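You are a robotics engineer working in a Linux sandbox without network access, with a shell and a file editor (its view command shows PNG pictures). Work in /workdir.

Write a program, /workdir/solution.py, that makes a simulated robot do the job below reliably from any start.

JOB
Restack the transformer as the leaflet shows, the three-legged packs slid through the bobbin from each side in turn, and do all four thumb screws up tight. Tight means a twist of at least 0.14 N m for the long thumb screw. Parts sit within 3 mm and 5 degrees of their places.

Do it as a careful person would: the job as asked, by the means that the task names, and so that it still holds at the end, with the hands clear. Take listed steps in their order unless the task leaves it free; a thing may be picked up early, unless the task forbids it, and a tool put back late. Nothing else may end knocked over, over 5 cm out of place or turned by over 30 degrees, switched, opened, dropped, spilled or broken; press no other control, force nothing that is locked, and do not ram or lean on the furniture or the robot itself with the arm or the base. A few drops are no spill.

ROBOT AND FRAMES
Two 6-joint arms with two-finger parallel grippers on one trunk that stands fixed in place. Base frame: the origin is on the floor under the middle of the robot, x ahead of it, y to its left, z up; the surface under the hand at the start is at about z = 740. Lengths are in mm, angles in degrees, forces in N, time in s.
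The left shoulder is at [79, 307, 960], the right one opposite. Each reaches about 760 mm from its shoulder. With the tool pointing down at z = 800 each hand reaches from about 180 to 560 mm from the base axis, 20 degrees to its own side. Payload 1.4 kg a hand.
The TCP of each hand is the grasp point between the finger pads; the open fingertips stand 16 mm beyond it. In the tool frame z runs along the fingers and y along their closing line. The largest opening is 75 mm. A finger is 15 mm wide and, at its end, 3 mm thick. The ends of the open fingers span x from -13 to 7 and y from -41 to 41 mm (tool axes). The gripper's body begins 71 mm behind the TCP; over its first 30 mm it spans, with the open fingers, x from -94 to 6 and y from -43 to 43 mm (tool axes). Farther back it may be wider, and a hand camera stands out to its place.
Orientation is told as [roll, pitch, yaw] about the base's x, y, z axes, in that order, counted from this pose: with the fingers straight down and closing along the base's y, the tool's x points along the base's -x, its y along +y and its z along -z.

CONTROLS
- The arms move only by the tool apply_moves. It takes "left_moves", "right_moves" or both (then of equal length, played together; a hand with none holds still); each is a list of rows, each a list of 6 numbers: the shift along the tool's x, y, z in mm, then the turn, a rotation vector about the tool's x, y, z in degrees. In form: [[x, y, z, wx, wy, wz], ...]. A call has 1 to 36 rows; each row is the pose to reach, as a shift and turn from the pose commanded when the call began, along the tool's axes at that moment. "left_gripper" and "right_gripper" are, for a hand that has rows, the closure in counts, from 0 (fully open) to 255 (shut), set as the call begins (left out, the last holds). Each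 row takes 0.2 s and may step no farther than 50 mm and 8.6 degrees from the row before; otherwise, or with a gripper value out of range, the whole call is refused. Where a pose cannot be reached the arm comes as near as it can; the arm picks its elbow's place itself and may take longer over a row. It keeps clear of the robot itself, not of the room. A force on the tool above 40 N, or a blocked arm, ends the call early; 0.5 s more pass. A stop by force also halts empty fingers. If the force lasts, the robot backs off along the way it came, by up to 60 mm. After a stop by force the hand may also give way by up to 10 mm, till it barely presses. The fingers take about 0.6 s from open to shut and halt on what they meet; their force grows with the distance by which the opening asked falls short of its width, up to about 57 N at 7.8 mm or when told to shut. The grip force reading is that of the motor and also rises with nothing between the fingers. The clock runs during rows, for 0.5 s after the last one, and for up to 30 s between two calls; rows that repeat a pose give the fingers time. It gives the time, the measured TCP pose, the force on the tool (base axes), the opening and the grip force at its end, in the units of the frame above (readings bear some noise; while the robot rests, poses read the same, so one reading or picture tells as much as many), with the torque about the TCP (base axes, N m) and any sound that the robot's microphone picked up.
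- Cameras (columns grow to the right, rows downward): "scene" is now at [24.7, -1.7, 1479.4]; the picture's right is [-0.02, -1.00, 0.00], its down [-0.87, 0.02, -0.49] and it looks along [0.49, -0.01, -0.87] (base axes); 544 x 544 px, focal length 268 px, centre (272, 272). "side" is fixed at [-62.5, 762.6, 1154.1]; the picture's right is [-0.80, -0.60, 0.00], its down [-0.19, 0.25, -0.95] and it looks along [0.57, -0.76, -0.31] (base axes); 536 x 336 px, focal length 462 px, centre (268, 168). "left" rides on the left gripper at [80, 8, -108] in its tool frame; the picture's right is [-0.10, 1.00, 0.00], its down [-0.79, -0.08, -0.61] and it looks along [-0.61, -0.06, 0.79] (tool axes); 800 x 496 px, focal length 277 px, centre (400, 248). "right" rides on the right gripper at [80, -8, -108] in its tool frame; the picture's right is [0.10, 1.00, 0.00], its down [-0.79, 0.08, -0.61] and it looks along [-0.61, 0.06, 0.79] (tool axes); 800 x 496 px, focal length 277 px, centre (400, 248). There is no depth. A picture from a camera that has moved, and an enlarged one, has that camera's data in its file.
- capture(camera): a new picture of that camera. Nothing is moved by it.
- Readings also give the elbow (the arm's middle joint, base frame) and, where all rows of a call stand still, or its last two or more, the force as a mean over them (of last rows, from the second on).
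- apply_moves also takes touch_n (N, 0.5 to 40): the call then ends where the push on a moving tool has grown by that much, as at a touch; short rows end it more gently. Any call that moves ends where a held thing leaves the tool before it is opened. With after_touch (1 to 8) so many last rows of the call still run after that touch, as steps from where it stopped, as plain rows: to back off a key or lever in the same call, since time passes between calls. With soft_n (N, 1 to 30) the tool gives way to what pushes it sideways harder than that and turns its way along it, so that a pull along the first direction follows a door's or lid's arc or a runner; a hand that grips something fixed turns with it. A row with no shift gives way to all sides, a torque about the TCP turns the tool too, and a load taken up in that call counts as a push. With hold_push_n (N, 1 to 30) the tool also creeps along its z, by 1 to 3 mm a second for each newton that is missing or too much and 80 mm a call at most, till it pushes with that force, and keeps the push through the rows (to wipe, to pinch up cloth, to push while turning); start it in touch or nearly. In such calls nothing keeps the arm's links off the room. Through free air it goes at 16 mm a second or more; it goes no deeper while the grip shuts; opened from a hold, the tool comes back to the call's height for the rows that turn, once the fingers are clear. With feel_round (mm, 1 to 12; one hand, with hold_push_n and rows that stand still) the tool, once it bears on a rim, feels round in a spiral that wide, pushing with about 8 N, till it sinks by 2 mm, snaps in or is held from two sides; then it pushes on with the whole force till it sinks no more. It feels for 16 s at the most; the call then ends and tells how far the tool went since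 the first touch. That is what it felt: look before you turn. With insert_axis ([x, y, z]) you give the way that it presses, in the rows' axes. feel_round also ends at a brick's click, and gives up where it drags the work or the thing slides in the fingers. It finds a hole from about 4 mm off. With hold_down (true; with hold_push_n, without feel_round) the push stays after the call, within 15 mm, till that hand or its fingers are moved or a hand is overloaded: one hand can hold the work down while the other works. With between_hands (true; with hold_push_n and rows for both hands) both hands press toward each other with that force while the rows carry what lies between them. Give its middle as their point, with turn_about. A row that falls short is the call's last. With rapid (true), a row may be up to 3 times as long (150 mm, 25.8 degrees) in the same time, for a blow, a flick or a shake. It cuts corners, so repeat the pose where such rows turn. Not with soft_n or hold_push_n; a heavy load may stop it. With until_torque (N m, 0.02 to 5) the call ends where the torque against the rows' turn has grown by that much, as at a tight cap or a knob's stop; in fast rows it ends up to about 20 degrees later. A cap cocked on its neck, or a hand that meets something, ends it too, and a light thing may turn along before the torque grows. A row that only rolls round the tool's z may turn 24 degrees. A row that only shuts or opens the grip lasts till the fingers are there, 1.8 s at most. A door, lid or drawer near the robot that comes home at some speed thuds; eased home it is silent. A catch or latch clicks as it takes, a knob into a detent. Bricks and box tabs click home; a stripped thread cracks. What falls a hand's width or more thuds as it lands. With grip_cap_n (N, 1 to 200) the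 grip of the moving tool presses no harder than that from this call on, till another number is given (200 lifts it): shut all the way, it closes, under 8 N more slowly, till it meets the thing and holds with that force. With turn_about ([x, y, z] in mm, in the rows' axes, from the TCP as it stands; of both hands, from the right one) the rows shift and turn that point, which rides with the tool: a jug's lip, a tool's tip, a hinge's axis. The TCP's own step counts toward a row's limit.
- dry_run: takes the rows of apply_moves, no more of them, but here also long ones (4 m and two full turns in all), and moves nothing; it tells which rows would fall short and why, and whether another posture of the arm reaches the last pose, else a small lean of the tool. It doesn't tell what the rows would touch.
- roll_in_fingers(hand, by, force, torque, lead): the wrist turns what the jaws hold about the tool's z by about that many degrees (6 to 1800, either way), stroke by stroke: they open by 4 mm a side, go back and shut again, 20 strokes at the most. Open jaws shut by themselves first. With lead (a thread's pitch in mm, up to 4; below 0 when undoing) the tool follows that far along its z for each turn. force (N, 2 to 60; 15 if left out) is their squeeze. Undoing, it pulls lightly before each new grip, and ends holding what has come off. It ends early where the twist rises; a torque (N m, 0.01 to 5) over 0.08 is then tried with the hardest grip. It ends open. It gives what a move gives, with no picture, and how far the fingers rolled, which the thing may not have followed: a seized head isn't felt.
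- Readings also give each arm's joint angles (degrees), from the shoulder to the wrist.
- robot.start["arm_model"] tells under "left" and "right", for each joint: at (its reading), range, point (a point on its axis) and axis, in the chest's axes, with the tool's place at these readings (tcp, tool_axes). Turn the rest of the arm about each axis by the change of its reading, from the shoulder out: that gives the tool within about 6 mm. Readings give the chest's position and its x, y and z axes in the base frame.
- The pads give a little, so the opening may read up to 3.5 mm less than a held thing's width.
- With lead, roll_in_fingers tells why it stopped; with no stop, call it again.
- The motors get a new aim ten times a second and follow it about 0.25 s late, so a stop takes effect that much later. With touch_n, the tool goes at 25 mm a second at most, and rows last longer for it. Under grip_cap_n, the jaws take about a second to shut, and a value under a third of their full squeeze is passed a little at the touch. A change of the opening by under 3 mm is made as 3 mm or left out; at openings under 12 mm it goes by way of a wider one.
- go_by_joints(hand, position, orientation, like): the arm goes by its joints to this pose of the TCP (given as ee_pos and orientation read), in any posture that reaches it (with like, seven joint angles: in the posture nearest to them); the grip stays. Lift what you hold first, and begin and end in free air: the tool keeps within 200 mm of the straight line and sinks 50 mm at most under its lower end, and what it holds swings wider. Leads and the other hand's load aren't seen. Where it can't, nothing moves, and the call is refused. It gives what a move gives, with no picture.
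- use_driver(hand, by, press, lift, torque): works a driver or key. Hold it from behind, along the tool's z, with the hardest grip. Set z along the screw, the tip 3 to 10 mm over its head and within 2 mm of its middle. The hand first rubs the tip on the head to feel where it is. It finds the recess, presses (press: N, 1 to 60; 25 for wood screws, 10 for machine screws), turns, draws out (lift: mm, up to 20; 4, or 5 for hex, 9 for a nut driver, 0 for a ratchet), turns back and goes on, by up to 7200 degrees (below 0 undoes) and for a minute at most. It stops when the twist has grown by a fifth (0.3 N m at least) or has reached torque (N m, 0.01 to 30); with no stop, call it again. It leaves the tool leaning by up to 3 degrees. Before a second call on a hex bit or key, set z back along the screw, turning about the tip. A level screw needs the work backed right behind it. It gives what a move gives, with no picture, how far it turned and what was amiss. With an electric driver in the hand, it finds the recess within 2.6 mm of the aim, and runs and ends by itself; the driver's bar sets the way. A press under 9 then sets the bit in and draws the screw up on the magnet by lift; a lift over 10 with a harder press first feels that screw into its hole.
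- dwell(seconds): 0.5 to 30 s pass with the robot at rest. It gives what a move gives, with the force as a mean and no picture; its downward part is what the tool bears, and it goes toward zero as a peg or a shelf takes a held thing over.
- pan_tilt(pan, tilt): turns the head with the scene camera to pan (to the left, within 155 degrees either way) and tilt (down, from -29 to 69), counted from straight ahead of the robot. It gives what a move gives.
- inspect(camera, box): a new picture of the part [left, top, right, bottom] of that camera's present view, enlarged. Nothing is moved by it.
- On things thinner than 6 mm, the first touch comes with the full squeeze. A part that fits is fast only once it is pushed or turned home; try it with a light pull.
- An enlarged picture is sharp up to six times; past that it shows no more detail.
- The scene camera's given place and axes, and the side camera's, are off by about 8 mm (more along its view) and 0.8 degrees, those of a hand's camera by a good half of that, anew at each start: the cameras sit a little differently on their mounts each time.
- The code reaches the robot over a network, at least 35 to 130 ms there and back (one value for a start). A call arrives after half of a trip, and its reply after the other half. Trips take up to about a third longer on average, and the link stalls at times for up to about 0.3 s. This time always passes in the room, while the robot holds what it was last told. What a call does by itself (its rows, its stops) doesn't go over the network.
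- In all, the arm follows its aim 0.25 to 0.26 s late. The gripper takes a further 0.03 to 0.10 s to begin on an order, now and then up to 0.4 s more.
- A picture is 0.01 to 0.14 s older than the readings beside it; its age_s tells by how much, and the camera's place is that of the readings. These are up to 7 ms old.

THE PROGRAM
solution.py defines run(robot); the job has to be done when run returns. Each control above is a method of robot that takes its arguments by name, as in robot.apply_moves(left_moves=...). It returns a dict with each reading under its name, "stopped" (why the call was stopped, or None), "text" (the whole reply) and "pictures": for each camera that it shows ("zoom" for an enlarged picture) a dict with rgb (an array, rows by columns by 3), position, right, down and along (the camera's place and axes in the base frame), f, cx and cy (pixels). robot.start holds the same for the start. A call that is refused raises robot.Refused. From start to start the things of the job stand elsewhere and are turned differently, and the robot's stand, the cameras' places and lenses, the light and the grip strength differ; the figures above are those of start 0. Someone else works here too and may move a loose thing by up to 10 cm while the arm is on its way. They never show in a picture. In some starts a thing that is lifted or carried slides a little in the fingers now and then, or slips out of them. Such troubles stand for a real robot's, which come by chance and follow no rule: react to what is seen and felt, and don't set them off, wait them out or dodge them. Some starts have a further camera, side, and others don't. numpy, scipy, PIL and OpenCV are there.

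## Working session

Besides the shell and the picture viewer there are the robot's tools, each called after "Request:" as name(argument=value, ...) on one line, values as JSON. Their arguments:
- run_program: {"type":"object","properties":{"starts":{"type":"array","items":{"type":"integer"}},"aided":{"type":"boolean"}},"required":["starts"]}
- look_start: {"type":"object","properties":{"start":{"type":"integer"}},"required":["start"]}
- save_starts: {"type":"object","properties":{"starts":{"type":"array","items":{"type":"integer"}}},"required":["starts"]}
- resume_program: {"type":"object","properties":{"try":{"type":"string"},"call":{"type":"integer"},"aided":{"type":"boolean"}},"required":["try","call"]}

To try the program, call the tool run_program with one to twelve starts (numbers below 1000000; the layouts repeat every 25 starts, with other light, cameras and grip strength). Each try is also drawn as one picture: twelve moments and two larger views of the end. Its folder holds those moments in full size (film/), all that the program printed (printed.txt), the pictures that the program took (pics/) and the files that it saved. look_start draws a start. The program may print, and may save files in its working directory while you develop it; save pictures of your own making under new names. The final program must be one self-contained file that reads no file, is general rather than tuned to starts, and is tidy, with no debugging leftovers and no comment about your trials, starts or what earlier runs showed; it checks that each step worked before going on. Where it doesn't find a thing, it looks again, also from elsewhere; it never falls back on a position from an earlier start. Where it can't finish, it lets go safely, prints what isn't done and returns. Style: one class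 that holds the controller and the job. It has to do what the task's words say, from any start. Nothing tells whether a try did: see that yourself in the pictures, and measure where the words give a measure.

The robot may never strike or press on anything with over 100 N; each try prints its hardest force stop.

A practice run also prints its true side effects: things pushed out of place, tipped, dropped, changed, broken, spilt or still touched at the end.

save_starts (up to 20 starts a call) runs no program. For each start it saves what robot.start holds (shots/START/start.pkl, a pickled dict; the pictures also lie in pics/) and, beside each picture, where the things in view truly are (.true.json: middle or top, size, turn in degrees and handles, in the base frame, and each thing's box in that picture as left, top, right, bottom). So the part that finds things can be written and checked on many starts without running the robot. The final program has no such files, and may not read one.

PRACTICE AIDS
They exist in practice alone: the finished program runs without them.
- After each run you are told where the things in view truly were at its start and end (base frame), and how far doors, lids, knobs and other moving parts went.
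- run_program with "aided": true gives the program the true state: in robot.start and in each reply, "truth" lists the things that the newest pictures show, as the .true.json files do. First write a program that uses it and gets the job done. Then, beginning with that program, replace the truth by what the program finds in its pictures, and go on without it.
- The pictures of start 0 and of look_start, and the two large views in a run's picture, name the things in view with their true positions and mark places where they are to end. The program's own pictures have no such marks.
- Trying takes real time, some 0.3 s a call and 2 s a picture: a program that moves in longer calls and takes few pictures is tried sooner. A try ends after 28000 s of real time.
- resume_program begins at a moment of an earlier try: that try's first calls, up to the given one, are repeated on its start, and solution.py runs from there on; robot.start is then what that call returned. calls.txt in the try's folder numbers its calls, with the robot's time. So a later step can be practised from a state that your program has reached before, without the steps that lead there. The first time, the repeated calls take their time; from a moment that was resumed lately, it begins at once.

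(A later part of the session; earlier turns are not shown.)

```bash
cd /workdir && cat src/parts.py
```

```text
# ---------------------------------------------------------------- the parts (mm; the work's origin is the top middle of the brass frame)
TABLE_Z, BOARD_Z, PLATE_Z, TABLE_EDGE_X, FAR_X = -34.0, -22.0, -10.0, -205.0, 260.0
BOARD, PLATE, RACK = (-165, 144.5, -390, 390), (-49.8, 49.8, -69.8, 69.8), (95.3, 121.3, -304.3, -135.6)
HOLE_X, HOLE_Y, LAYER, STACK_Z, RAIL_HEIGHT = 27.5, 22.0, 8.0, 32.0, 7.0
HEAD_WIDTH, HEAD_HEIGHT, OPEN_ON_HEAD, THREAD = 18, 12, 32, 0.7
SEATED_Z, DROPPED_Z, RELEASE_Z, DEEPER = 54.2, 58.8, 76.0, 16
AIMED_TWIST = 0.2  # N m beyond the joints' friction; 0.14 is asked for
LEVEL, HALF_TURNS = np.eye(3), [pose(turn(axis, angle)) for axis, angle in (("z", 0), ("z", 180), ("x", 180), ("y", 180))]


def foot_shape():
    edges = [prism(rect(-32.95, 32.95, -27.42, 27.42), PLATE_Z, 0), prism(rect(-22.1, 22.1, -16.8, 16.8)[::-1], PLATE_Z, 0, upright=0),
             prism(rect(-49.6, 49.6, -69.6, 69.6), -19.4, -10.8, -1, -0.3, 0, 3)]
    edges += [ring(sx * HOLE_X, sy * HOLE_Y, 0, 2.25) for sx in (1, -1) for sy in (1, -1)]
    walls = [rect(-33, -22.1, -27.45, 27.45), rect(22.1, 33, -27.45, 27.45), rect(-33, 33, 16.8, 27.45), rect(-33, 33, -27.45, -16.8)]
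    plate = solid([(x, y, z) for grow, z in ((-2, PLATE_Z), (0, PLATE_Z - 2), (0, BOARD_Z + 3)) for x, y in rect(-49.6 - grow, 49.6 + grow, -69.6 - grow, 69.6 + grow)])
    return shape(edges, [block(w, PLATE_Z, 0) for w in walls] + [plate])


def stack_shape():
    """The foot with the squared stack on it."""
    outline = rect(-32.92, 32.92, -27.42, 27.42)
    return shape([FOOT["edges"], prism(outline, 0, STACK_Z - 0.15, 1, 0, 0.7)], [block(outline, PLATE_Z, STACK_Z), FOOT["solids"][-1]])


def board_shape():
    edges = [prism(rect(*BOARD), TABLE_Z, BOARD_Z, 1, 0.2, 0, 5), prism(rect(*RACK), BOARD_Z, 18.5, 1, 0.6, 1, 3)]
    return shape(edges, [block(rect(*BOARD), TABLE_Z, BOARD_Z), block(rect(*RACK), BOARD_Z, 18.5)])


def plain_shape(body):
    """A model that only takes up room."""
    return shape([np.zeros((0, 13))], [body])


def part(name, count, edges, solids, painted, rounds=(), **traits):
    """A loose part. Its grips are (site, closing axis, width, depths of the fingertips under the site, cost)."""
    defaults = {"rests": [LEVEL], "twins": HALF_TURNS, "period": 180, "weight_at": (0, 0, 0), "long_axis": None, "force": 200, "rails": None,
                "pivot": 8.0, "release": 8}
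    return shape(edges, solids, rounds, name=name, count=count, painted=np.array([s[0] for s in painted]), **{**defaults, **traits})


def rails_shape(*outlines):
    """The wooden strips on which a pack is laid out, in the pack's frame."""
    return shape([prism(r, -11, -4, 1, 0.3, 0.5, 2.5) for r in outlines], [block(r, -11, -4.4) for r in outlines])


def e_shape():
    W, H, a, b, back, t = 32.92, 21.92, 22.15, 10.85, 11.13, 3.83
    outline = [(-W, -H), (-a, -H), (-a, back), (-b, back), (-b, 1.1 - H), (1.1 - b, -H), (b - 1.1, -H), (b, 1.1 - H), (b, back),
               (a, back), (a, -H), (W, -H), (W, H), (-W, H)]
    solids = [block(r, -t, t) for r in (rect(-W, W, back, H), rect(-W, -a, -H, H), rect(a, W, -H, H), rect(-b, b, -H, H))]
    return part("three-legged pack", 4, [prism(outline, -t, t), ring(HOLE_X, 16.5, t, 2.75), ring(-HOLE_X, 16.5, t, 2.75)], solids, solids,
                marks=[(x, y, 0) for x in (-27, 27) for y in (-20, 16)], colour="steel", size=50, twins=HALF_TURNS[::3], period=360, grips=[((0, 2, 0), (1, 0, 0), 66, (1.7,), 0)],
                rails=rails_shape(rect(-24, 24, 12.7, 18.7), rect(-24, 24, -13.8, -7.8)), pivot=3.0)


def i_shape():
    outline, t = rect(-32.9, 32.9, -5.23, 5.23), 3.83
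    solids = [block(outline, -t, t)]
    return part("straight pack", 4, [prism(outline, -t, t), ring(HOLE_X, 0, t, 2.74), ring(-HOLE_X, 0, t, 2.74)], solids, solids,
                marks=[(x, 0, 0) for x in (-27, 27)], colour="steel", size=30, rests=[LEVEL, turn("x", 90), turn("x", -90)], long_axis=0, grips=[((0, 0, 0), (1, 0, 0), 66, (1.7,), 0)],
                rails=rails_shape(rect(-16, 16, -4, 4)), pivot=0.6)


def bobbin_shape():
    W, H, L, t, a, b, w, h = 21.5, 26.95, 16.05, 1.2, 11.87, 17.28, 21.0, 26.5
    tape = prism([(w - 4, -h), (w, 4 - h), (w, h - 4), (w - 4, h), (4 - w, h), (-w, h - 4), (-w, 4 - h), (4 - w, -h)], -5.1, 5.1, 1, 1, 0)
    tape[:, 9:12] = tape[:, 6:9]
    edges = [prism(rect(-W, W, -H, H), L - t, L, 0.7, 0.7, 0), prism(rect(-W, W, -H, H), -L, t - L, 0.7, 0.7, 0),
             prism(rect(-a, a, -b, b)[::-1], -L, L, 1, 1, 0), tape]
    solids = [block(r, z0, z1) for z0, z1, X, Y in ((L - t, L, W, H), (-L, t - L, W, H), (-L, L, w - 2, h - 2))
              for r in (rect(-X, -a, -Y, Y), rect(a, X, -Y, Y), rect(-X, X, b, Y), rect(-X, X, -Y, -b))]
    upright = pose(turn("x", 90))
    grips = [((0, 0, 0), (0, 1, 0), 32, (-8,), 0), ((0, 0, 0), (1, 0, 0), 43, (-8,), 0.3), ((0, 0, 0), (0, 0, 1), 54, (-4,), 1)]
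    return part("bobbin", 1, [moved_edges(upright, np.vstack(edges))], moved_solids(upright, solids), [block(rect(-w, w, -L, L), -h, h)],
                marks=[(x, y, z) for x in (-18, 18) for y in (-13, 13) for z in (-20, 20)], colour="coil", size=45, rests=[LEVEL, turn("x", 90), turn("y", 90)], grips=grips, force=20, pivot=3.0)


def bracket_shape():
    plate, fin = rect(-33, 33, -5, 10), rect(-21, 21, 8, 10)
    edges = [prism(plate, 0, 2, 1, 0.7, 0), prism(fin, 2, 14, 1, 0, 1), ring(HOLE_X, 0, 2, 2.75), ring(-HOLE_X, 0, 2, 2.75),
             ring(HOLE_X, 0, 0, 2.75, -1), ring(-HOLE_X, 0, 0, 2.75, -1)]
    solids = [block(plate, 0, 2), block(fin, 0, 14)]
    grips = [((x, 9, 8), (0, 1, 0), 2, (3, 1), abs(x) / 30) for x in (0, 10, -10)] + [((0, 2.5, 1), (1, 0, 0), 66, (3.5, 1), 1)]
    grips += [((x, -2, 1), (0, 0, 1), 2, (3,), 1 + abs(x) / 30) for x in (0, 14, -14)]
    return part("bracket", 2, edges, solids, solids, marks=[(x, 0, 0) for x in (-27, 27)], colour="brass", size=30, rests=[LEVEL, turn("x", -90), turn("x", 135)],
                twins=HALF_TURNS[:1], period=360, weight_at=(0, 4.5, 3.3), long_axis=0, grips=grips, swell=0.08)


def screw_shape():
    head, collar, shank = block(circle(0, 0, 8.4), -5.8, 5.8), block(circle(0, 0, 3.9, 8), -20, -6), block(circle(0, 0, 1.9, 6), -57, -20)
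    edges = [rim(6 * s, 8.3, (90 * s, 45 * s), -1, 28) for s in (1, -1)] + [rim(5.35 * s, 8.9, (45 * s, 0), -1, 28) for s in (1, -1)]
    edges += [rim(6, 8.3, (90, 90), 0.3, 16), rim(-19.9, 4, (-90, 0), 0.6, 10), line((0, 0, -60), (0, 0, -20), (0, 0, 0), (0, 0, 0))]
    grips = [((0, 0, 0), None, 18, (5.5, 3.5), 0), ((0, 0, -14.5), None, 8, (3, 1.5), 2.5), ((0, 0, -29), None, 4, (2,), 4), ((0, 0, -45), None, 4, (2,), 5)]
    return part("thumb screw", 4, edges, [head, collar, shank], [head],
                [((0, 0, -5.3), 8.9, 8.9, 10.6, 1.0), ((0, 0, -20), 4.05, 4.05, 14, 1.0), ((0, 0, -57), 1.95, 1.95, 37, 0.8), ((0, 0, -60), 0.45, 1.85, 2.8, 1.0)],
                marks=[(0, 0, -60), (0, 0, -42)], colour="steel", size=18, rests=[turn("y", 90)], twins=HALF_TURNS[:1], period=360, weight_at=(0, 0, -12), long_axis=2, grips=grips, swell=0.15, release=14)


@lru_cache(maxsize=None)
def hand_shape(opening):
    """Fingers, gripper body, wrist and hand camera, in the tool's frame."""
    sections = ((16, -4.5, 0, 3), (-12, -31, 0.6, 7.8), (-36, -58, 2, 18), (-47, -94, 2.5, 23), (-62, -94, 3, 24))
    solids, edges = [], []
    for s in (1, -1):
        corners = [[(x, s * (opening / 2 + y), z) for x in (x0, 6.5) for y in (inner, outer)] for z, x0, inner, outer in sections]
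        solids += [solid(a + b, 0) for a, b in zip(corners, corners[1:])]
        edges += [line(a, b, (0, 0, 0), (0, 0, 0), gap=4) for a, b in zip(corners[0], corners[1])]
    camera = [np.array([80, y, -108]) + a * np.array([-0.61, 0, 0.79]) + d * np.array([-0.79, 0, -0.61])
              for y in (-26, 26) for a in (5, -26) for d in (-24, 24)]
    solids += [block(rect(-97, 8, -45, 45), -104, -62, 0), block(rect(-82, -6, -38, 38), -200, -100, 0), solid(camera, 0),
               block(rect(-10, 75, -24, 24), -160, -128, 0)]
    return shape(edges, solids)


@lru_cache(maxsize=None)
def hand_bulk(opening):
    return bulk([(hand_shape(opening), ORIGIN)])


def finger_outline(opening):
    """The outline of the fingers as their own camera sees it."""
    runs = (([(6, 3.04, 14), (6, 7.6, -11.95), (6, 23.58, -50.6)], 1.0, 1.5), ([(6, 0.8, 15.5), (6, 2.2, 15.5)], 2.0, 0.45),
            ([(-5.75, 0, 15), (-23.24, 0.34, -5), (-42.14, 1.76, -25)], 1.0, 2.2))
    edges = []
    for s in (1, -1):
        for points, weight, step in runs:
            points = [(x, s * (opening / 2 + y), z) for x, y, z in points]
            edges += [line(a, b, (1, 0, 0), (1, 0, 0), weight, step) for a, b in zip(points, points[1:])]
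    return shape(edges, [])


def joined(items, view, frame):
    """One model, with its origin at the frame, of all that the view should show of several models at their poses."""
    edges = [moved_edges(inv(frame) @ T, seen_edges(model, T, view)) for model, T in items]
    return {"edges": np.vstack(edges), "rounds": [], "solids": [s for model, T in items for s in moved_solids(inv(frame) @ T, model["solids"])]}


ORIGIN = np.eye(4)
PAD, FINGERTIP = np.array([0, 0, 12.5]), np.array([(6.2, 0, 15.7), (-4.2, 0, 15.7)])
FINGER_MARKS = np.array([(0, y, 14) for y in (-25, 25)] + [(0, 0, -30)], float)
SURE, LIKELY = 0.68, 0.45
FOOT, FIXTURE = foot_shape(), board_shape()
STACK = stack_shape()
RACK_SHAPE = shape([prism(rect(*RACK), BOARD_Z, 18.5, gap=8)], FIXTURE["solids"][1:])
TABLE = plain_shape(block(rect(-260, 600, -1000, 1000), TABLE_Z - 60, TABLE_Z))
LEAFLET = plain_shape(solid([(dx + 0.48 * h, y, h) for dx in (0, 150) for y in (-216, 216) for h in (0, 290)]))
MAST, LINK = plain_shape(block(circle(0, 0, 90, 8), 0, 1600)), plain_shape(block(circle(0, 0, 42, 8), -38, 38))
BOBBIN, E_PACK, I_PACK, BRACKET, SCREW = KINDS = bobbin_shape(), e_shape(), i_shape(), bracket_shape(), screw_shape()


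def floor_height(points, board, inset=0.0):
    """The height of the table, the board (which lies at that pose) or the foot's plate under the points."""
    height = np.full(np.shape(points)[:-1], TABLE_Z)
    for (x0, x1, y0, y1), z, P in ((BOARD, BOARD_Z, move(inv(board), points)), (PLATE, PLATE_Z, points)):
        height[(P[..., 0] > x0 + inset) & (P[..., 0] < x1 - inset) & (P[..., 1] > y0 + inset) & (P[..., 1] < y1 - inset)] = z
    return height


def laid_down(kind, R, place, board):
    """The pose in which the part, turned by R, comes to rest with its origin over the place."""
    tilts = np.array([R])
    if kind["long_axis"] is not None:
        across = unit(np.cross([0, 0, 1], R[:, kind["long_axis"]]))
        tilts = Rot.from_rotvec(np.arange(-30, 31, 2.0)[:, None] * across, degrees=True).as_matrix() @ R
    points = kind["points"] @ tilts.transpose(0, 2, 1) + [place[0], place[1], 0]
    z = (floor_height(points, board) - points[..., 2]).max(1)
    best = np.argmin(z + tilts[:, 2] @ kind["weight_at"])
    return pose(tilts[best], (place[0], place[1], z[best]))


def twins_of(kind):
    """The turns after which a part looks and serves the same."""
    return [pose(turn("z", yaw)) for yaw in range(0, 360, 15)] if kind is SCREW else kind["twins"]


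def fit_part(kind, guesses, view, radius, spread, level=True, keep=3):
    """The best fit of a part near the guesses, with a score that also counts its colour."""
    def scored(fit):
        inside, border = np.ravel(colour_shares(kind, fit["T"], view, scale_for(view, fit["T"][:3, 3], 0.6)[0], 0))
        score = (fit["match"] + 0.3 * (inside - 0.6 * border)) * fit["count"] / (fit["count"] + 10)
        return dict(fit, score=score * min(1.0, 0.3 + 1.8 * inside))

    fits = [scored(refine(kind, T, [view], spread)) for T in search(kind, guesses, view, radius, level, keep=keep)]
    best = max(fits, key=lambda fit: fit["score"], default={"score": 0.0, "match": 0.0, "count": 0})
    return scored(polish(kind, best, [view], spread, best["T"])) if best["score"] > 0.3 else best


def find_leaflet(view):
    """The pose of the middle of the standing leaflet's lower edge, which is the longest straight step from wood to white paper."""
    x, y = np.meshgrid(np.arange(145.0, FAR_X + 10), np.arange(-520.0, 521, 4), indexing="ij")
    blue, best = np.log(view["rgb"][:, :, 2].astype(np.float32) + 8), (0.4, pose(None, (FAR_X, 0, TABLE_Z)))
    for yaw in np.arange(-16, 16.1, 0.5):
        frame = pose(turn("z", yaw), (0, 0, TABLE_Z))
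        uv = project(view, move(frame, np.dstack([x, y, 0 * x])))[0]
        paper, seen = sample(blue, uv), ((uv > 0) & (uv < blue.shape[::-1])).all(2)[12:]
        step = np.min([paper[10:-2], paper[11:-1]], 0) - np.max([paper[k:k - 12] for k in range(8)], 0)
        score = cv2.blur(np.where(seen, np.clip(step / 0.5 - 0.3, 0, 1) + 0.15 * (paper[10:-2] - np.median(paper[:25])), 0.3), (105, 1))
        i, j = np.unravel_index(score.argmax(), score.shape)
        best = max(best, (score[i, j], frame @ pose(None, (x[i + 8, j], y[i, j], 0))), key=lambda item: item[0])
    return best[1]


def find_parts(kind, view, known, count, board, leaflet):
    """Fits of parts of a kind that the known solids don't explain, the best first; count tells how many are missing.
    A pack on its side is unlikely, and nothing lies in the leaflet, whose edge and drawings look like parts."""
    middle = on_level(view, np.array(view["rgb"].shape[1::-1]) / 2, BOARD_Z)
    known = [s for s in known if s is not FOOT["solids"][-1]]
    seeds = blobs(view, kind["colour"], kind["size"], middle, known + moved_solids(leaflet @ pose(None, (4, 0, 0)), LEAFLET["solids"]))
    x, y, _ = move(inv(board), on_level(view, seeds, BOARD_Z)).T
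    fits = []
    for uv in seeds[(x > TABLE_EDGE_X) & (x < FAR_X) & (np.abs(y) < 510) & (ray_of(view, seeds)[:, 2] < -0.2)][:2 * count + 7]:
        place, best = on_level(view, uv, BOARD_Z + 8), {"score": 0.0}
        part_view = crop(view, place, 100, known)
        for rest in kind["rests"]:
            if best["score"] < SURE:
                rise = RAIL_HEIGHT if kind["rails"] and rest is LEVEL else 0.0
                place = on_level(view, uv, laid_down(kind, rest, place, board)[2, 3] + rise)
                guesses = [lifted(laid_down(kind, turn("z", yaw) @ rest, place, board), rise) for yaw in np.arange(0, kind["period"], 7.5)]
                fit = fit_part(kind, guesses, part_view, 0.4 * kind["size"] + 5, (8, 8, 3, 6, 6, 8))
                if fit["count"] > 35 and gap(move(fit["T"], kind["points"]), bulk([(LEAFLET, leaflet)]), 1) > -3:
                    best = max(best, dict(fit, score=fit["score"] - 0.15 * bool(kind["rails"] and not rise)), key=lambda item: item["score"])
        fits.append(best)
        if sum(fit["score"] > SURE for fit in fits) > count:
            break
    found = []
    for fit in sorted(fits, key=lambda item: -item["score"]):
        if fit["score"] > LIKELY + 0.04 and TABLE_EDGE_X < (inv(board) @ fit["T"])[0, 3] < FAR_X:
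            if all(np.linalg.norm(fit["T"][:3, 3] - other["T"][:3, 3]) > 0.6 * kind["size"] for other in found):
                found.append(fit)
    return found


def way_out(T):
    """The steepest way up in the plane of the fingers, for tool poses."""
    y = T[..., :3, 1]
    up = [0, 0, 1] - y * y[..., 2:]
    return up / np.linalg.norm(up, axis=-1, keepdims=True)


def top_grip(site, yaw, pitch):
    """The tool's pose with the pads beside a site and the fingertips just under it."""
    R = tool(yaw, pitch)[:3, :3]
    return pose(R, site + [0, 0, -3 - ((FINGERTIP - PAD) @ R.T)[:, 2].min()] - R @ PAD)


def pivoted(grip, most):
    """The grip as it would be if the part had swung between the pads, by up to so many degrees."""
    return [pose(None, PAD) @ pose(turn("y", angle)) @ pose(None, -PAD) @ grip for angle in range(-most, most + 1, 6)]


def face_grips(T):
    """Ways to take a screw by the two faces of its head, the fingers beside its collar: the tool's poses and their costs."""
    collar = move(T, [(x, y, z) for x, y in circle(0, 0, 3.8) for z in (-10, -13, -16)])
    for skew in (0, 9, -9, 18, -18):
        closing = turn("z", skew) @ unit(T[:3, 2] * [1, 1, 0.5])
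        down = unit(closing * closing[2] - [0, 0, 1])
        for y in (closing, -closing):
            for pitch in range(-60, 10, 3):
                R = np.array([np.cross(y, down), y, down]).T @ turn("y", pitch)
                for k, site in enumerate(((11.2, 0, 11), (11.2, 0, 15), (9.6, 0, 19.2), (1, 0, 20.6))):
                    P = pose(R, T[:3, 3] - R @ site)
                    if gap(move(inv(P), collar), hand_bulk(20), 1) > -0.8:
                        yield P, 4 + abs(skew) / 7 + 0.4 * k


def grip_options(kind, T, cornered):
    """Ways to take the part that lies at T: the tool's poses, and for each the part's width and a cost."""
    poses, widths, costs = [], [], []
    for site, axis, width, depths, price in kind["grips"]:
        if axis is None:
            lines = [(turn(T[:3, 2], roll) @ unit(np.cross([0, 0, 1], T[:3, 2])), abs(roll) / 20) for roll in (0, 14, -14, 28, -28)]
        else:
            lines = [(T[:3, :3] @ axis, 0.0)]
        for closing, extra in lines:
            if abs(closing[2]) > 0.6:
                continue
            down = unit(closing * closing[2] - [0, 0, 1])
            for y in (closing, -closing):
                for pitch in range(-50, 31, 8):
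                    R = np.array([np.cross(y, down), y, down]).T @ turn("y", pitch)
                    lowest = ((FINGERTIP - PAD) @ R.T @ down).max()
                    for k, depth in enumerate(depths):
                        poses.append(pose(R, move(T, site) - R @ PAD + (depth - lowest) * down))
                        widths.append(width)
                        costs.append(price + extra + 0.7 * k + ((pitch + 10) / 45) ** 2)
    for P, price in face_grips(T) if cornered else ():
        poses.append(P)
        widths.append(HEAD_HEIGHT)
        costs.append(price)
    return np.array(poses).reshape(-1, 4, 4), np.array(widths), np.array(costs)


def step_of(kind, goal, entry, outward=(0, 0, 0)):
    """A part's move: to the entry beside its place, then straight to the goal; the camera is best on the outward side."""
    poses = np.array([goal @ twin for twin in twins_of(kind)])
    return {"kind": kind, "poses": poses, "costs": np.zeros(len(poses)), "entry": np.array(entry, float), "outward": np.array(outward, float),
            "watched": kind is SCREW, "deep": kind is SCREW and goal[0, 3] > 0}


def leaflet_steps():
    """The bobbin; four layers, each a straight pack and a three-legged one from the other side; the two brackets; the four screws."""
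    steps = [step_of(BOBBIN, pose(None, (0, 0, 17)), (0, 0, 12.5))]
    for layer, side in enumerate((1, -1, 1, -1)):
        z, turned = LAYER * (layer + 0.5), turn("z", 90 + 90 * side)
        steps += [step_of(I_PACK, pose(None, (0, HOLE_Y * side, z)), (0, 5 * side, 5), (0, side, 0)),
                  step_of(E_PACK, pose(turned, (0, -5.5 * side, z)), (0, -35.3 * side, 1.2), (0, -side, 0))]
    for side in (1, -1):
        steps.append(step_of(BRACKET, pose(turn("z", 90 - 90 * side), (0, (HOLE_Y - 0.3) * side, STACK_Z)), (0, 4 * side, 5), (0, side, 0)))
    for x, y in ((1, -1), (1, 1), (-1, 1), (-1, -1)):
        steps.append(step_of(SCREW, pose(None, (x * HOLE_X, y * HOLE_Y, RELEASE_Z)), (0, 0, 21)))
    return steps
```

```bash
cd /workdir && cat src/job.py
```

```text
class Restacker:
    """The controller of the two arms, and the job of restacking the transformer."""

    def __init__(self, robot):
        self.robot, self.reply, self.mishaps = robot, robot.start, (RuntimeError, ValueError, robot.Refused)
        pictures = robot.start["pictures"]
        self.command = {h: read_pose(self.reply, h) for h in SIDE}
        self.in_step = {h: False for h in SIDE}
        self.mounts = {h: inv(self.command[h]) @ camera_pose(pictures[h]) for h in SIDE}
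        self.lenses = {c: make_view(pictures[c], ORIGIN) for c in ("left", "right", "scene")}
        self.scene_pose = ORIGIN
        self.foot_guess = pose(None, [460, 30, TABLE_HEIGHT - TABLE_Z])
        self.errors = np.zeros(len(ERROR_SPREAD))
        self.sightings = {h: [] for h in SIDE}
        self.finger_fits = {}
        self.fix = {h: ORIGIN for h in SIDE}
        self.slack = {h: np.zeros(6) for h in SIDE}
        self.play = {h: 0.0 for h in SIDE}
        self.things, self.ghosts, self.rails, self.board, self.work = [], [], [], ORIGIN, FOOT
        self.leaflet = pose(None, (FAR_X - 80, 0, TABLE_Z))
        self.held, self.retreat, self.ready = None, None, False

    # ------------------------------------------------------------ where the hands truly are
    def own_errors(self, hand, errors=None):
        """Joint offsets (6), the camera mount's error (6) and the sag of the joints that bear weight (4)."""
        errors = self.errors if errors is None else errors
        return errors[6:22] if hand == "left" else errors[22:38]

    def foot_pose(self, errors=None):
        return twisted(self.foot_guess, (self.errors if errors is None else errors)[:6])

    def mount(self, hand, errors=None):
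        return twisted(self.mounts[hand], self.own_errors(hand, errors)[6:12])

    def joint_errors(self, hand, q, errors=None):
        own, a = self.own_errors(hand, errors), np.radians(q)
        forearm, wrist = a[..., 1] + a[..., 2] - 0.24, a[..., 1] + a[..., 2] + a[..., 3]
        load = np.stack([np.sin(a[..., 1]) - 0.7, np.sin(forearm) - 0.9, np.sin(wrist), np.cos(a[..., 4])], -1)
        offsets = np.zeros(np.shape(q)) + own[:6]
        offsets[..., 1:5] += own[12:16] * load
        return offsets

    def modelled(self, hand, q, errors=None):
        """The tool's pose in the work's frame at these joint readings."""
        return inv(self.foot_pose(errors)) @ forward(hand, q + self.joint_errors(hand, q, errors))

    def joints(self, hand):
        """The joint readings, the first with its gear's play taken up."""
        return inverse(hand, read_pose(self.reply, hand)) + [self.play[hand], 0, 0, 0, 0, 0]

    def tool_pose(self, hand):
        return self.fix[hand] @ self.modelled(hand, self.joints(hand))

    def joints_for(self, hand, T):
        q = inverse(hand, self.foot_pose() @ inv(self.fix[hand]) @ T)
        return q - self.joint_errors(hand, q)

    def opening(self, hand):
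        return self.reply[hand + "_opening"]

    def calibrate(self):
        """Solves for the arms' and cameras' errors from all sightings of the foot and of the fingers."""
        def misses(errors):
            out = [errors / ERROR_SPREAD]
            for hand, seen in self.sightings.items():
                if seen:
                    T = self.modelled(hand, np.array([s["q"] for s in seen]), errors) @ self.mount(hand, errors)
                    T = T @ np.array([s["foot"] for s in seen])
                    out.append(np.einsum("nij,nj->ni", np.array([s["weight"] for s in seen]), np.c_[T[:, :3, 3], rotvec(T)]).ravel())
                if hand in self.finger_fits:
                    tool_in_camera, weight = self.finger_fits[hand]
                    out.append(weight @ twist(self.mount(hand, errors) @ tool_in_camera, ORIGIN))
            return np.concatenate(out)

        for step in range(3):
            r = misses(self.errors)
            J = np.array([misses(self.errors + 1e-3 * e) - r for e in np.eye(len(self.errors))]).T / 1e-3
            w = np.ones(len(r)) if step == 0 else 1 / np.sqrt(1 + (r / 2) ** 2)
            w[:len(self.errors)] = 1
            self.errors = self.errors - np.linalg.solve(J.T @ (J * w[:, None]), J.T @ (w * r))
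        self.fix = {h: ORIGIN for h in SIDE}

    def add_sighting(self, hand, view, fit):
        q = self.joints(hand)
        T = self.modelled(hand, q + np.vstack([np.zeros(6), np.diag(JOINT_PLAY)]))
        T = T[1:] @ inv(T[0])
        play = np.c_[T[:, :3, 3], rotvec(T)]
        spread = np.linalg.inv(fit["info"]) + play.T @ play + np.diag([0.15, 0.15, 0.15, 0.05, 0.05, 0.05]) ** 2
        self.sightings[hand].append({"q": q, "foot": inv(view["T"]) @ fit["T"], "weight": np.linalg.cholesky(np.linalg.inv(spread)).T})
        self.calibrate()

    # ------------------------------------------------------------ motion
    def send(self, hand, angles, **options):
        """Plays rows of joint commands; tells whether all of them were played."""
        commands, link, speed = [self.command[hand]], self.joints(hand)[0], 0.0
        for q in np.clip(angles, LIMITS[:, 0] + 2, LIMITS[:, 1]):
            start, end = commands[-1], forward(hand, q)
            d = twist(end, start)
            n = int(max(np.linalg.norm(d[:3]) / 49, np.linalg.norm(d[3:]) / 8.55) / (3 if options.get("rapid") else 1)) + 1
            commands += [between(start, end, k / n) for k in range(1, n + 1)]
            moved = np.clip(link, q[0] - LAG[0], q[0] + LAG[0]) - link
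            link, speed = link + moved, moved if abs(moved) > 0.01 else speed
        link += 2 * BACKLASH * np.sign(speed) * np.clip(2 * abs(speed) - 0.8, 0, 1)
        for i in range(1, len(commands), 36):
            back = inv(self.command[hand])
            rows = [[float(v) for v in twist(back @ T, ORIGIN)] for T in commands[i:i + 36]]
            self.reply = self.robot.apply_moves(**{hand + "_moves": rows}, **options)
            self.command[hand] = commands[i:i + 36][-1]
            if self.reply["stopped"] or "out of reach" in self.reply["text"]:
                log('STOP', self.reply["stopped"], self.reply["text"][:300].replace('\n', ' | '), np.round(self.joints(hand)))  #D
                self.command[hand], self.in_step[hand], self.play[hand] = read_pose(self.reply, hand), False, 0.0
                return False
        self.play[hand] = float(np.clip(link - inverse(hand, read_pose(self.reply, hand))[0], -BACKLASH, BACKLASH))
        return True

    def follow(self, hand, path, **options):
        """Leads the joints through the readings, each commanded ahead by as much as friction holds it back."""
        if (path[-1] < LIMITS[:, 0] + 2).any() or (path[-1] > LIMITS[:, 1]).any():
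            raise RuntimeError("a pose is out of the %s arm's reach" % hand)
        angles, q = [], self.joints(hand)
        lead = np.clip(inverse(hand, self.command[hand]) - self.slack[hand] - q, -LAG, LAG)
        for goal in path:
            lead, q = np.clip(lead + 10 * (goal - q), -LAG, LAG), goal
            angles.append(q + lead + self.slack[hand])
        return self.send(hand, angles, **options)

    def glide(self, hand, *poses, step=12.0, **options):
        """Moves the tool through the poses on straight lines."""
        path = [self.tool_pose(hand)]
        for end in poses:
            start = path[-1]
            d = twist(end, start)
            n = int(max(np.linalg.norm(d[:3]) / step, np.linalg.norm(d[3:]) / 8)) + 1
            path += [between(start, end, k / n) for k in range(1, n + 1)]
        if not self.follow(hand, self.joints_for(hand, np.array(path[1:])), **options):
            raise RuntimeError("the %s arm was stopped: %s" % (hand, self.reply["stopped"]))

    def resume_step(self, hand):
        """Gives the arm an absolute command, so that the commanded pose is known again."""
        if not self.in_step[hand]:
            T = read_pose(self.reply, hand)
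            try:
                self.reply = self.robot.go_by_joints(hand=hand, position=self.reply[hand + "_ee_pos"],
                                                     orientation=self.reply[hand + "_orientation"])
            except self.robot.Refused:
                log('REFUSED resume')  #D
                return
            self.command[hand], self.in_step[hand] = T, True

    def swing(self, hand, *joint_goals):
        """Moves the joints evenly through the given readings."""
        path = [self.joints(hand)]
        for goal in joint_goals:
            T = forward(hand, np.linspace(path[-1], goal, 21))
            shift = np.linalg.norm(np.diff(T[:, :3, 3], axis=0), axis=1).max()
            angle = np.linalg.norm(rotvec(T[1:] @ np.linalg.inv(T[:-1])), axis=1).max()
            n = int(20 * max(shift / (30 if self.holds(hand) else 45), angle / 8.2)) + 1
            path += list(np.linspace(path[-1], goal, n + 1)[1:])
        self.slack[hand] = np.zeros(6)
        if not self.follow(hand, path[1:] + path[-1:]):
            raise RuntimeError("the %s arm was stopped: %s" % (hand, self.reply["stopped"]))

    def miss(self, hand, T, marks):
        """How far, along each axis, the tool's marks are at the most from where T puts them."""
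        return np.abs(move(T, marks) - move(self.tool_pose(hand), marks)).max(0)

    def learn(self, hand, T):
        """Corrects the later commands by the miss of a move to T; a small miss is mostly chance."""
        size = np.linalg.norm(twist(T, self.tool_pose(hand))) ** 2
        change = 0.8 * size / (size + 0.6) * (self.joints_for(hand, T) - self.joints(hand))
        self.slack[hand] = np.clip(self.slack[hand] + change, -SLACK_LIMIT, SLACK_LIMIT)

    def approach(self, hand, T, run_up, tolerance, marks=FINGER_MARKS, tries=4):
        """Comes to a pose from one side, anew till the tool's marks rest within the tolerance; tells whether they do."""
        start = shifted(T, run_up)
        for attempt in range(tries):
            self.glide(hand, start, start, between(start, T, 0.4), between(start, T, 0.75), T)
            self.learn(hand, T)
            if (self.miss(hand, T, marks) < tolerance).all():
                return True
        return False

    def jaws(self, hand, opening, rows=None, **options):
        """Opens or shuts the fingers, the joints commanded to where they rest."""
        rows = rows or 1 + int(abs(opening - self.opening(hand)) / 25)
        self.send(hand, [self.joints(hand) + self.slack[hand]] * rows, **closure(hand, opening), **options)
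        return self.opening(hand)

    # ------------------------------------------------------------ room to move
    def holds(self, hand):
        return self.held is not None and self.held["hand"] == hand

    def hand_items(self, hand, T=None):
        """The hand's shape and that of its load, with their poses."""
        T = self.tool_pose(hand) if T is None else T
        load = [(self.held["kind"], T @ self.held["grip"])] if self.holds(hand) else []
        return [(hand_shape(round(self.opening(hand))), T)] + load

    def arm_points(self, hand, q):
        links = move(inv(self.foot_pose()), forward(hand, q, links=True))
        return np.vstack([np.linspace(a, b, 6) for a, b in zip(links[1:], links[2:])])

    def arm_solids(self, hand, T):
        """The solids of the hand, its fingers near shut, and of its arm, with the tool at T."""
        links = [(corners + p, planes - np.outer(planes[:, :3] @ p, [0, 0, 0, 1]))
                 for p in self.arm_points(hand, self.joints_for(hand, T)) for corners, planes in LINK["solids"]]
        return moved_solids(T, hand_shape(HEAD_WIDTH)["solids"]) + links

    def pose_of(self, thing):
        return self.tool_pose(thing["hand"]) @ thing["grip"] if thing is self.held else thing["T"]

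    def items(self, *without):
        return [(t["kind"], self.pose_of(t)) for t in self.things if not any(t is other for other in without)]

    def surroundings(self, hand=None, without=None):
        """All that a hand must keep off, the other arm too if the hand is named; the floors count a little lower than they are."""
        items = [(model, lifted(self.board, -1.0)) for model in (TABLE, FIXTURE)] + [(LEAFLET, self.board @ self.leaflet)]
        items += [(self.work, ORIGIN), (MAST, inv(self.foot_pose()))] + self.rails + self.items(without, self.held)
        if hand:
            other = OTHER[hand]
            items += self.hand_items(other) + [(LINK, pose(None, p)) for p in self.arm_points(other, self.joints(other))]
        return bulk(items)

    def room_at(self, hand, body, T, world, far=15.0):
        """The clearance of the hand and the arm with the tool at T."""
        arm = gap(self.arm_points(hand, self.joints_for(hand, T)), world, 45 + far) - 45
        return min(clearance(body, T, world, far), arm)

    def within_reach(self, hand, T, inward=0):
        """The joints for a pose, which is drawn toward the shoulder and turned as far as the arm needs."""
        back = unit(np.r_[move(inv(self.foot_pose()), [60, 300 * SIDE[hand], 0])[:2] - T[:2, 3], 0])
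        q = self.joints_for(hand, np.array([shifted(T, d * back) for d in range(inward, inward + 150, 2)]))
        return np.clip(q[np.argmax(q[:, 2] > 25)], LIMITS[:, 0] + 4, LIMITS[:, 1] - 2)

    def glide_near(self, hand, T, step):
        """Moves the tool to a pose, or as near to it as the arm reaches."""
        self.glide(hand, self.fix[hand] @ self.modelled(hand, self.within_reach(hand, T)), step=step)

    def route(self, hand, goal, margin):
        """Joint goals that lead to the goal's readings over all obstacles."""
        world, body = self.surroundings(hand), bulk(self.hand_items(hand, ORIGIN))
        ends = [self.joints(hand), goal]
        poses = [self.fix[hand] @ self.modelled(hand, q) for q in ends]
        needs = [min(margin, clearance(body, T, world, margin) - 1.5) for T in poses]
        best = None
        for height, inward in ((-99, 0), (50, 0), (80, 0), (110, 0), (140, 30), (180, 60), (220, 120)):
            path = list(ends)
            for T in poses:
                if T[2, 3] < height - 10:
                    path.insert(len(path) - 1, self.within_reach(hand, lifted(T, height - T[2, 3]), inward))
            steps = np.vstack([np.linspace(a, b, int(np.abs(b - a).max() / 4 + np.abs(b - a)[:3].max() / 2) + 2) for a, b in zip(path, path[1:])])
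            worst = margin
            for q, T in zip(steps, self.fix[hand] @ self.modelled(hand, steps)):
                need = min([margin] + [n + 0.15 * np.linalg.norm(twist(T, end)) for n, end in zip(needs, poses)])
                worst = min(worst, clearance(body, T, world, margin) - need, gap(self.arm_points(hand, q), world, 60) - 45, trunk_gap(q) - 10)
                if best and worst < best[0]:
                    break
            if best is None or worst > best[0]:
                best = worst, path[1:]
            if worst >= 0:
                break
        if best[0] < -0.7 * margin:
            raise RuntimeError("no free way for the %s hand" % hand)
        return best[1]
< truncated lines 267-310 >
...ip(uv.min(0), 0, 544), np.clip(uv.max(0), 0, 544)
        counts = np.ceil((high - low) / 105).astype(int)
        size = int(((high - low) / counts).max())
        left, top = np.clip((low + high - counts * size) / 2, 0, 544 - counts * size).astype(int).tolist()
        tiles = [[self.robot.inspect(camera="scene", box=[u, v, u + size, v + size])["pictures"]["zoom"]
                  for u in range(left, left + counts[0] * size, size)] for v in range(top, top + counts[1] * size, size)]
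        whole = dict(tiles[0][0], rgb=np.vstack([np.hstack([tile["rgb"] for tile in row]) for row in tiles]))
        return make_view(whole, self.scene_pose, self.cover("scene"))

    def viewpoints(self, hand, target, distances, heights=(35, 50, 65, 80)):
        """Reachable tool poses from which the hand's camera looks at the target past its fingers."""
        poses = []
        for height in heights:
            for heading in range(0, 360, 20):
                towards = turn("z", heading) @ turn("y", height)
                for spin in (0, 45, -45, 90, -90):
                    R = towards @ turn("x", spin) @ turn("y", -76) @ DOWN
                    poses += [pose(R, target - d * towards[:, 0] - R @ self.mount(hand)[:3, 3]) for d in distances]
        poses = np.array(poses)
        q = self.joints_for(hand, poses)
        return poses[reserve(q) > 6], q[reserve(q) > 6]

    def viewpoint(self, hand, points, cost, distances=(190, 240), blockers=(), margin=20.0, heights=(35, 50, 65, 80)):
        """The cheapest free pose for a look at the points; cost takes the sight line's direction and the joint angles."""
        target = points.mean(0)
        world, body = self.surroundings(hand), bulk(self.hand_items(hand, ORIGIN))
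        poses, q = self.viewpoints(hand, target, distances, heights)
        eyes = (poses @ self.mount(hand))[:, :3, 3]
        costs = np.array([cost(unit(target - eye), angles) + np.linalg.norm(target - eye) / 200 for eye, angles in zip(eyes, q)])
        best, choice = np.inf, None
        for i in np.argsort(costs):
            if costs[i] >= best:
                break
            total = costs[i] + 8 * hidden(points, eyes[i], in_line(blockers, eyes[i], target, 50)).mean()
            if total < best and self.room_at(hand, body, poses[i], world, margin) > margin - 0.01:
                best, choice = total, poses[i]
        return choice

    def part_solids(self, *without):
        return [s for model, T in self.items(*without) for s in moved_solids(T, model["solids"])]

    def fixed_solids(self):
        return self.work["solids"] + moved_solids(self.board, RACK_SHAPE["solids"])

    def known_solids(self, without=None):
        return self.fixed_solids() + self.part_solids(without)

    def fit_foot(self, view, radius):
        """Where the foot shows in the view, at most radius mm from where it should; once all the screws are in, they help."""
        view, screws = crop(view, ORIGIN[:3, 3], 130, self.part_solids()), self.placed(SCREW)
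        model = joined([(STACK, ORIGIN)] + [(SCREW, t["T"]) for t in screws], view, ORIGIN) if len(screws) == SCREW["count"] else self.work
        spread = np.array([0.5, 0.5, 0.5, 0.12, 0.12, 0.15]) * radius
        guesses = [ORIGIN]
        if radius > 12:
            guesses = [pose(turn("z", yaw), step * unit(view["T"][:3, 3])) for yaw in (-6, -3, 0, 3, 6) for step in (-12, 0, 12)]
        starts = search(model, guesses, view, radius, grain=1.0 if radius > 12 else 0.6, keep=3 if radius > 12 else 1)
        reaches = (3, 2, 1.5, 1, 0.6, 0.4, 0.3) if radius > 5 else (1.5, 1, 0.6, 0.4, 0.3)
        fits = [refine(model, T, [view], spread, ORIGIN, reaches) for T in starts + ([ORIGIN] if radius < 12 else [])]
        return max(fits, key=lambda fit: fit["match"], default={"match": 0.0, "count": 0, "T": ORIGIN})

    def fit_foot_on_board(self, view, guesses, radius):
        """Where the foot stands near the guesses, in a view of the scene camera."""
        view = crop(view, guesses[0][:3, 3], 130 + radius, self.part_solids())
        fits = [refine(self.work, T, [view], (3, 3, 0.3, 0.05, 0.05, 1.5), None, (3, 2, 1.2, 0.8, 0.6))
                for T in guesses[:1] + search(self.work, guesses, view, radius, True, 0.8, 2)]
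        return max(fits, key=lambda fit: evidence(fit) - min(15, 4 * np.linalg.norm(fit["T"][:3, 3] - guesses[0][:3, 3])))

    def follow_foot(self, view):
        """Takes the work's frame along if the foot has been shifted on the board."""
        fit = self.fit_foot_on_board(view, [pose(turn("z", yaw)) for yaw in (0, 4, -4)], 10)
        for uv in () if trusted(fit) else blobs(view, "blue", 110, ORIGIN[:3, 3])[:2]:
            place = on_level(view, uv, PLATE_Z) * [1, 1, 0]
            fit = max(fit, self.fit_foot_on_board(view, [pose(turn("z", yaw), place) for yaw in range(-40, 41, 4)], 65), key=evidence)
        log('  foot', round(fit["match"], 2), fit["count"], twist(fit["T"], ORIGIN))  #D
        x, y, _, _, _, yaw = twist(fit["T"], ORIGIN)
        if trusted(fit) and np.linalg.norm([x, y, 1.5 * yaw]) > 1.8:
            shift = pose(turn("z", yaw), (x, y, 0))
            self.foot_guess = twisted(self.foot_pose() @ shift, -self.errors[:6])
            self.scene_pose, self.board, self.fix = inv(shift) @ self.scene_pose, inv(shift) @ self.board, {h: ORIGIN for h in SIDE}
            self.rails = [(model, inv(shift) @ T) for model, T in self.rails]
            for thing in self.things:
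                thing["T"] = thing["T"] if thing["placed"] else inv(shift) @ thing["T"]
            view["T"], view["cover"] = self.scene_pose, self.cover("scene")

    def anchor(self, hand, view, T):
        """Corrects the hand's pose, and the view's, by the pose T at which the work was seen."""
        self.fix[hand] = inv(T) @ self.fix[hand]
        view["T"], view["cover"] = self.eye(hand), self.cover(hand)

    def find_foot(self):
        """Finds the foot with the scene camera, which sets the work's frame."""
        for pan, tilt in ((0, 58), (12, 52), (-12, 64)):
            self.reply = self.robot.pan_tilt(pan=pan, tilt=tilt)
            picture = self.robot.capture(camera="scene")["pictures"]["scene"]
            camera = camera_pose(picture)
            whole = make_view(picture, camera)
            for uv in blobs(whole, "blue", 110, self.foot_guess[:3, 3])[:4]:
                place = on_level(whole, uv, TABLE_HEIGHT - TABLE_Z + PLATE_Z) - [0, 0, PLATE_Z]
                self.scene_pose = inv(pose(None, place)) @ camera
                view = dict(self.picture("scene", FOOT["points"], 75), cover=[])
                starts = search(FOOT, [pose(turn("z", yaw)) for yaw in range(-12, 13, 4)], view, 70, grain=1.2, keep=4)
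                fit = max((refine(FOOT, T, [view], (20, 20, 20, 0.6, 0.6, 2), None, (3, 2, 1.5, 1, 0.6, 0.4)) for T in starts),
                          key=lambda item: item["match"], default={"match": 0.0})
                log('foot', place, fit["match"])  #D
                if fit["match"] > 0.55:
                    self.scene_pose = inv(fit["T"]) @ self.scene_pose
                    middle = project(whole, place + fit["T"][:3, 3])[0]
                    self.foot_guess = pose(turn("z", rotvec(fit["T"])[2]), on_level(whole, middle, place[2]))
                    return
        raise RuntimeError("the transformer's foot was not found")

    def survey(self):
        """Looks over the whole board with the scene camera, the arms out of the way."""
        self.park_both()
        view = self.overview()
        self.follow_foot(view)
        self.leaflet = inv(self.board) @ find_leaflet(view)
        self.notice(view, 6, KINDS)

    def settled(self, kind, T, view):
        """A part's seen pose, right way up and moved along the line of sight till it rests on its floor or its rails."""
        T = max((T @ twin for twin in kind["twins"]), key=lambda twin: round(twin[2, 2], 3))
        floors = floor_height(move(T, kind["points"]), self.board, 1.5)
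        if kind["rails"] and T[2, 2] > 0.98 and np.ptp(floors) == 0:
            T = pose(turn("z", bearing(T[:3, 0])), T[:3, 3])
        height, ray = (move(T, kind["points"])[:, 2] - floors).min(), unit(T[:3, 3] - view["T"][:3, 3])
        if kind["rails"] and (height > RAIL_HEIGHT / 2 or not self.rails or any(np.linalg.norm((T - R)[:2, 3]) < 8 for _, R in self.rails)):
            height -= RAIL_HEIGHT
        return shifted(T, ray * height / max(-ray[2], 0.5)) if abs(height) < 6 else T

    def refit(self, thing, view, radius):
        """The score and the pose of a loose part's fit near its known pose."""
        kind, T = thing["kind"], thing["T"]
        guesses = [pose(turn("z", yaw) @ T[:3, :3], T[:3, 3]) for yaw in ((-7, -3, 0, 3, 7) if radius > 6 else (-2.5, 0, 2.5))]
        tilt = 0.5 if kind["rails"] and T[2, 2] == 1 else 5.0
        fit = fit_part(kind, guesses, crop(view, T[:3, 3], 75 + radius, self.known_solids(thing)), radius, (4, 4, 2, tilt, tilt, 8), keep=3)
        log('  refit', kind["name"], round(fit["score"], 2), fit["count"], twist(fit.get("T", T), T))  #D
        return fit["score"], self.settled(kind, fit.get("T", T), view)

    def in_view(self, thing, view):
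        """The share of the part that the view should show."""
        points = move(thing["T"], thing["kind"]["points"][::4])
        uv, depth = project(view, points)
        inside = (depth > 20) & (uv > 0).all(1) & (uv < view["rgb"].shape[1::-1]).all(1)
        blockers = in_line(view["cover"] + self.known_solids(thing), view["T"][:3, 3], thing["T"][:3, 3], 65)
        return float((inside & ~hidden(points, view["T"][:3, 3], blockers)).mean())

    def missing(self, kind):
        return 0 if self.work is STACK and kind["rails"] else kind["count"] - sum(t["kind"] is kind for t in self.things)

    def notice(self, view, radius, kinds):
        """Brings the list of loose parts up to date with a view."""
        for thing in [t for t in self.things if not t["placed"] and t is not self.held]:
            share = self.in_view(thing, view)
            if share > 0.45:
                score, T = self.refit(thing, view, radius)
                if score > LIKELY:
                    thing["T"] = T
                elif share > 0.75:
                    self.things = [t for t in self.things if t is not thing]
        self.discover(view, kinds)

    def discover(self, view, kinds):
        """Lists the missing parts that a view shows; a place where a part was sought in vain counts for less."""
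        for kind in kinds:
            for fit in find_parts(kind, view, self.known_solids(), self.missing(kind), self.board, self.board @ self.leaflet) if self.missing(kind) else ():
                T = self.settled(kind, fit["T"], view)
                doubt = sum(np.linalg.norm(T[:3, 3] - place) < 15 for place in self.ghosts)
                overlap = -gap(move(T, kind["points"]), bulk([(self.work, ORIGIN), (RACK_SHAPE, self.board)] + self.items()), 1)
                log('  found', kind["name"], round(fit["score"], 2), twist(T, ORIGIN), doubt, round(overlap, 1), self.missing(kind))  #D
                if self.missing(kind) and fit["score"] - 0.15 * doubt > LIKELY and overlap < 1.8:
                    self.things.append({"kind": kind, "T": T, "placed": False})
        keep(self, view, 'notice')  #D

    def calibrate_fingers(self, hand):
        """Finds the fingers in their own camera's pictures, at two openings."""
        T, known = ORIGIN, np.diag(1 / np.array([6, 6, 8, 0.7, 0.7, 0.7]) ** 2)
        for opening in (40, 75):
            outline = finger_outline(self.jaws(hand, opening, 4))
            view = self.picture(hand, move(self.tool_pose(hand), outline["points"]), 14)
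            view["T"], view["cover"] = self.mount(hand), []
            starts = [T]
            if opening < 75:
                starts = search(outline, [pose(None, step * unit(view["T"][:3, 3])) for step in (-10, -5, 0, 5, 10)], view, 14, keep=4)
            fit = max((refine(outline, start, [view], known, T, (2.5, 1.6, 1, 0.6, 0.4, 0.3)) for start in starts), key=lambda item: item["match"])
            log(hand, 'fingers', round(fit["match"], 2), twist(fit["T"], ORIGIN))  #D
            if fit["match"] < 0.45:
                return
            T, known = fit["T"], fit["info"]
        spread = np.linalg.inv(known) + np.diag([0.1, 0.1, 0.1, 0.2, 0.1, 0.1]) ** 2
        self.finger_fits[hand] = inv(self.mount(hand)) @ T, np.linalg.cholesky(np.linalg.inv(spread)).T
        self.calibrate()

    def calibrate_arm(self, hand):
        """Looks at the foot from several postures, each as unlike the earlier ones as can be."""
        tried, frame = [], np.array([(x, y, 0.0) for x in (-30, 0, 30) for y in (-25, 0, 25)])

        def cost(direction, q):
            if not tried:
                return np.abs(q[3:] - [45, 90, 0]).sum() / 40 + abs(direction[2] + 0.85)
            strain = np.maximum(np.abs(q[3:] - [50, 90, 0]) - [45, 40, 100], 0).sum()
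            return (strain - min(np.linalg.norm((q - other) * [2, 2, 1, 1, 1.3, 0.5]) for other in tried)) / 25

        while len(self.sightings[hand]) < 5 and len(tried) < 9:
            first = len(self.sightings[hand]) < 2
            T = self.viewpoint(hand, frame, cost, (240,) if first else (200,), self.part_solids(), 45 if first else 25, (50, 65, 80))
            if T is None:
                break
            self.travel(hand, T, 40 if first else 25)
            tried.append(self.joints(hand))
            if hand not in self.finger_fits:
                self.calibrate_fingers(hand)
            view = self.picture(hand, FOOT["points"], 30 if first else 10)
            fit = self.fit_foot(view, 35 if first else 14)
            log(hand, 'sight', round(fit["match"], 2), twist(fit["T"], ORIGIN), tried[-1].round())  #D
            if fit["match"] > 0.55:
                self.add_sighting(hand, view, fit)
        if len(self.sightings[hand]) < 3:
            raise RuntimeError("the %s hand's camera doesn't find the foot" % hand)
        self.park(hand)

    def set_up(self):
        """Finds the foot, the board and the parts, and learns the errors of the arms and their cameras."""
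        self.park_both()
        if not self.rails:
            self.find_foot()
            view = self.overview()
            fit = refine(joined([(FOOT, ORIGIN), (FIXTURE, ORIGIN)], view, ORIGIN), ORIGIN, [view], (2, 2, 4, 0.6, 0.6, 0.6), None, (5, 3, 2, 1.2, 0.8))
            log('survey', fit["match"], twist(fit["T"], ORIGIN))  #D
            if fit["match"] > 0.4:
                view["T"] = self.scene_pose = inv(fit["T"]) @ self.scene_pose
            self.leaflet = find_leaflet(view)
            self.notice(view, 6, KINDS)
            self.rails = [(t["kind"]["rails"], pose(turn("z", bearing(t["T"][:3, 0])), (*t["T"][:2, 3], BOARD_Z + 11)))
                          for t in self.things if t["kind"]["rails"]]
        for hand in SIDE:
            self.calibrate_arm(hand)
        self.ready = True
```

```bash
cd /workdir && sed -n 264,314p src/job.py
```

```text
        if best[0] < -0.7 * margin:
            raise RuntimeError("no free way for the %s hand" % hand)
        return best[1]

    def travel(self, hand, T, margin=15.0):
        self.resume_step(hand)
        if np.linalg.norm(twist(T, self.tool_pose(hand))) > 90:
            self.fix[hand] = ORIGIN
        self.swing(hand, *self.route(hand, self.joints_for(hand, T), margin))

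    def park(self, hand):
        rest = inv(self.foot_pose()) @ tool(20 * SIDE[hand], 0, 0, [250, 520 * SIDE[hand], 1000])
        if np.linalg.norm(twist(rest, self.tool_pose(hand))) > 40:
            self.travel(hand, rest, 25)

    def park_both(self):
        """Parks the hands; one that has no free way goes after the other."""
        with suppress(RuntimeError):
            self.park("left")
        self.park("right")
        self.park("left")

    # ------------------------------------------------------------ looking
    def cover(self, camera):
        """The solids of the hands that may stand in a camera's way."""
        return [s for hand in SIDE for model, T in self.hand_items(hand)[:1]
                for s in moved_solids(T, model["solids"][:9] if hand == camera else model["solids"])]

    def eye(self, camera):
        return self.scene_pose if camera == "scene" else self.tool_pose(camera) @ self.mount(camera)

    def picture(self, camera, points, margin=8.0):
        """A view of the camera, enlarged to hold the points and margin mm round them."""
        lens = dict(self.lenses[camera], T=self.eye(camera))
        full = np.array(lens["rgb"].shape[1::-1])
        uv, depth = project(lens, points)
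        pad = margin * lens["f"] / max(depth.mean(), 50)
        low, high = np.clip(uv.min(0) - pad, 0, full), np.clip(uv.max(0) + pad, 0, full)
        size = full * np.clip(((high - low) / full).max(), 1 / 6, 1)
        corner = np.clip((low + high - size) / 2, 0, full - size)
        reply = self.robot.inspect(camera=camera, box=[int(v) for v in np.r_[corner, corner + size]])
        return make_view(reply["pictures"]["zoom"], lens["T"], self.cover(camera))

    def overview(self):
        """Enlarged tiles of the scene camera over the whole board, joined into one view."""
        uv = project(dict(self.lenses["scene"], T=self.scene_pose), move(self.board, [(x, y, BOARD_Z) for x in (TABLE_EDGE_X, FAR_X) for y in (-490, 490)]))[0]
        low, high = np.clip(uv.min(0), 0, 544), np.clip(uv.max(0), 0, 544)
        counts = np.ceil((high - low) / 105).astype(int)
        size = int(((high - low) / counts).max())
        left, top = np.clip((low + high - counts * size) / 2, 0, 544 - counts * size).astype(int).tolist()
        tiles = [[self.robot.inspect(camera="scene", box=[u, v, u + size, v + size])["pictures"]["zoom"]
```

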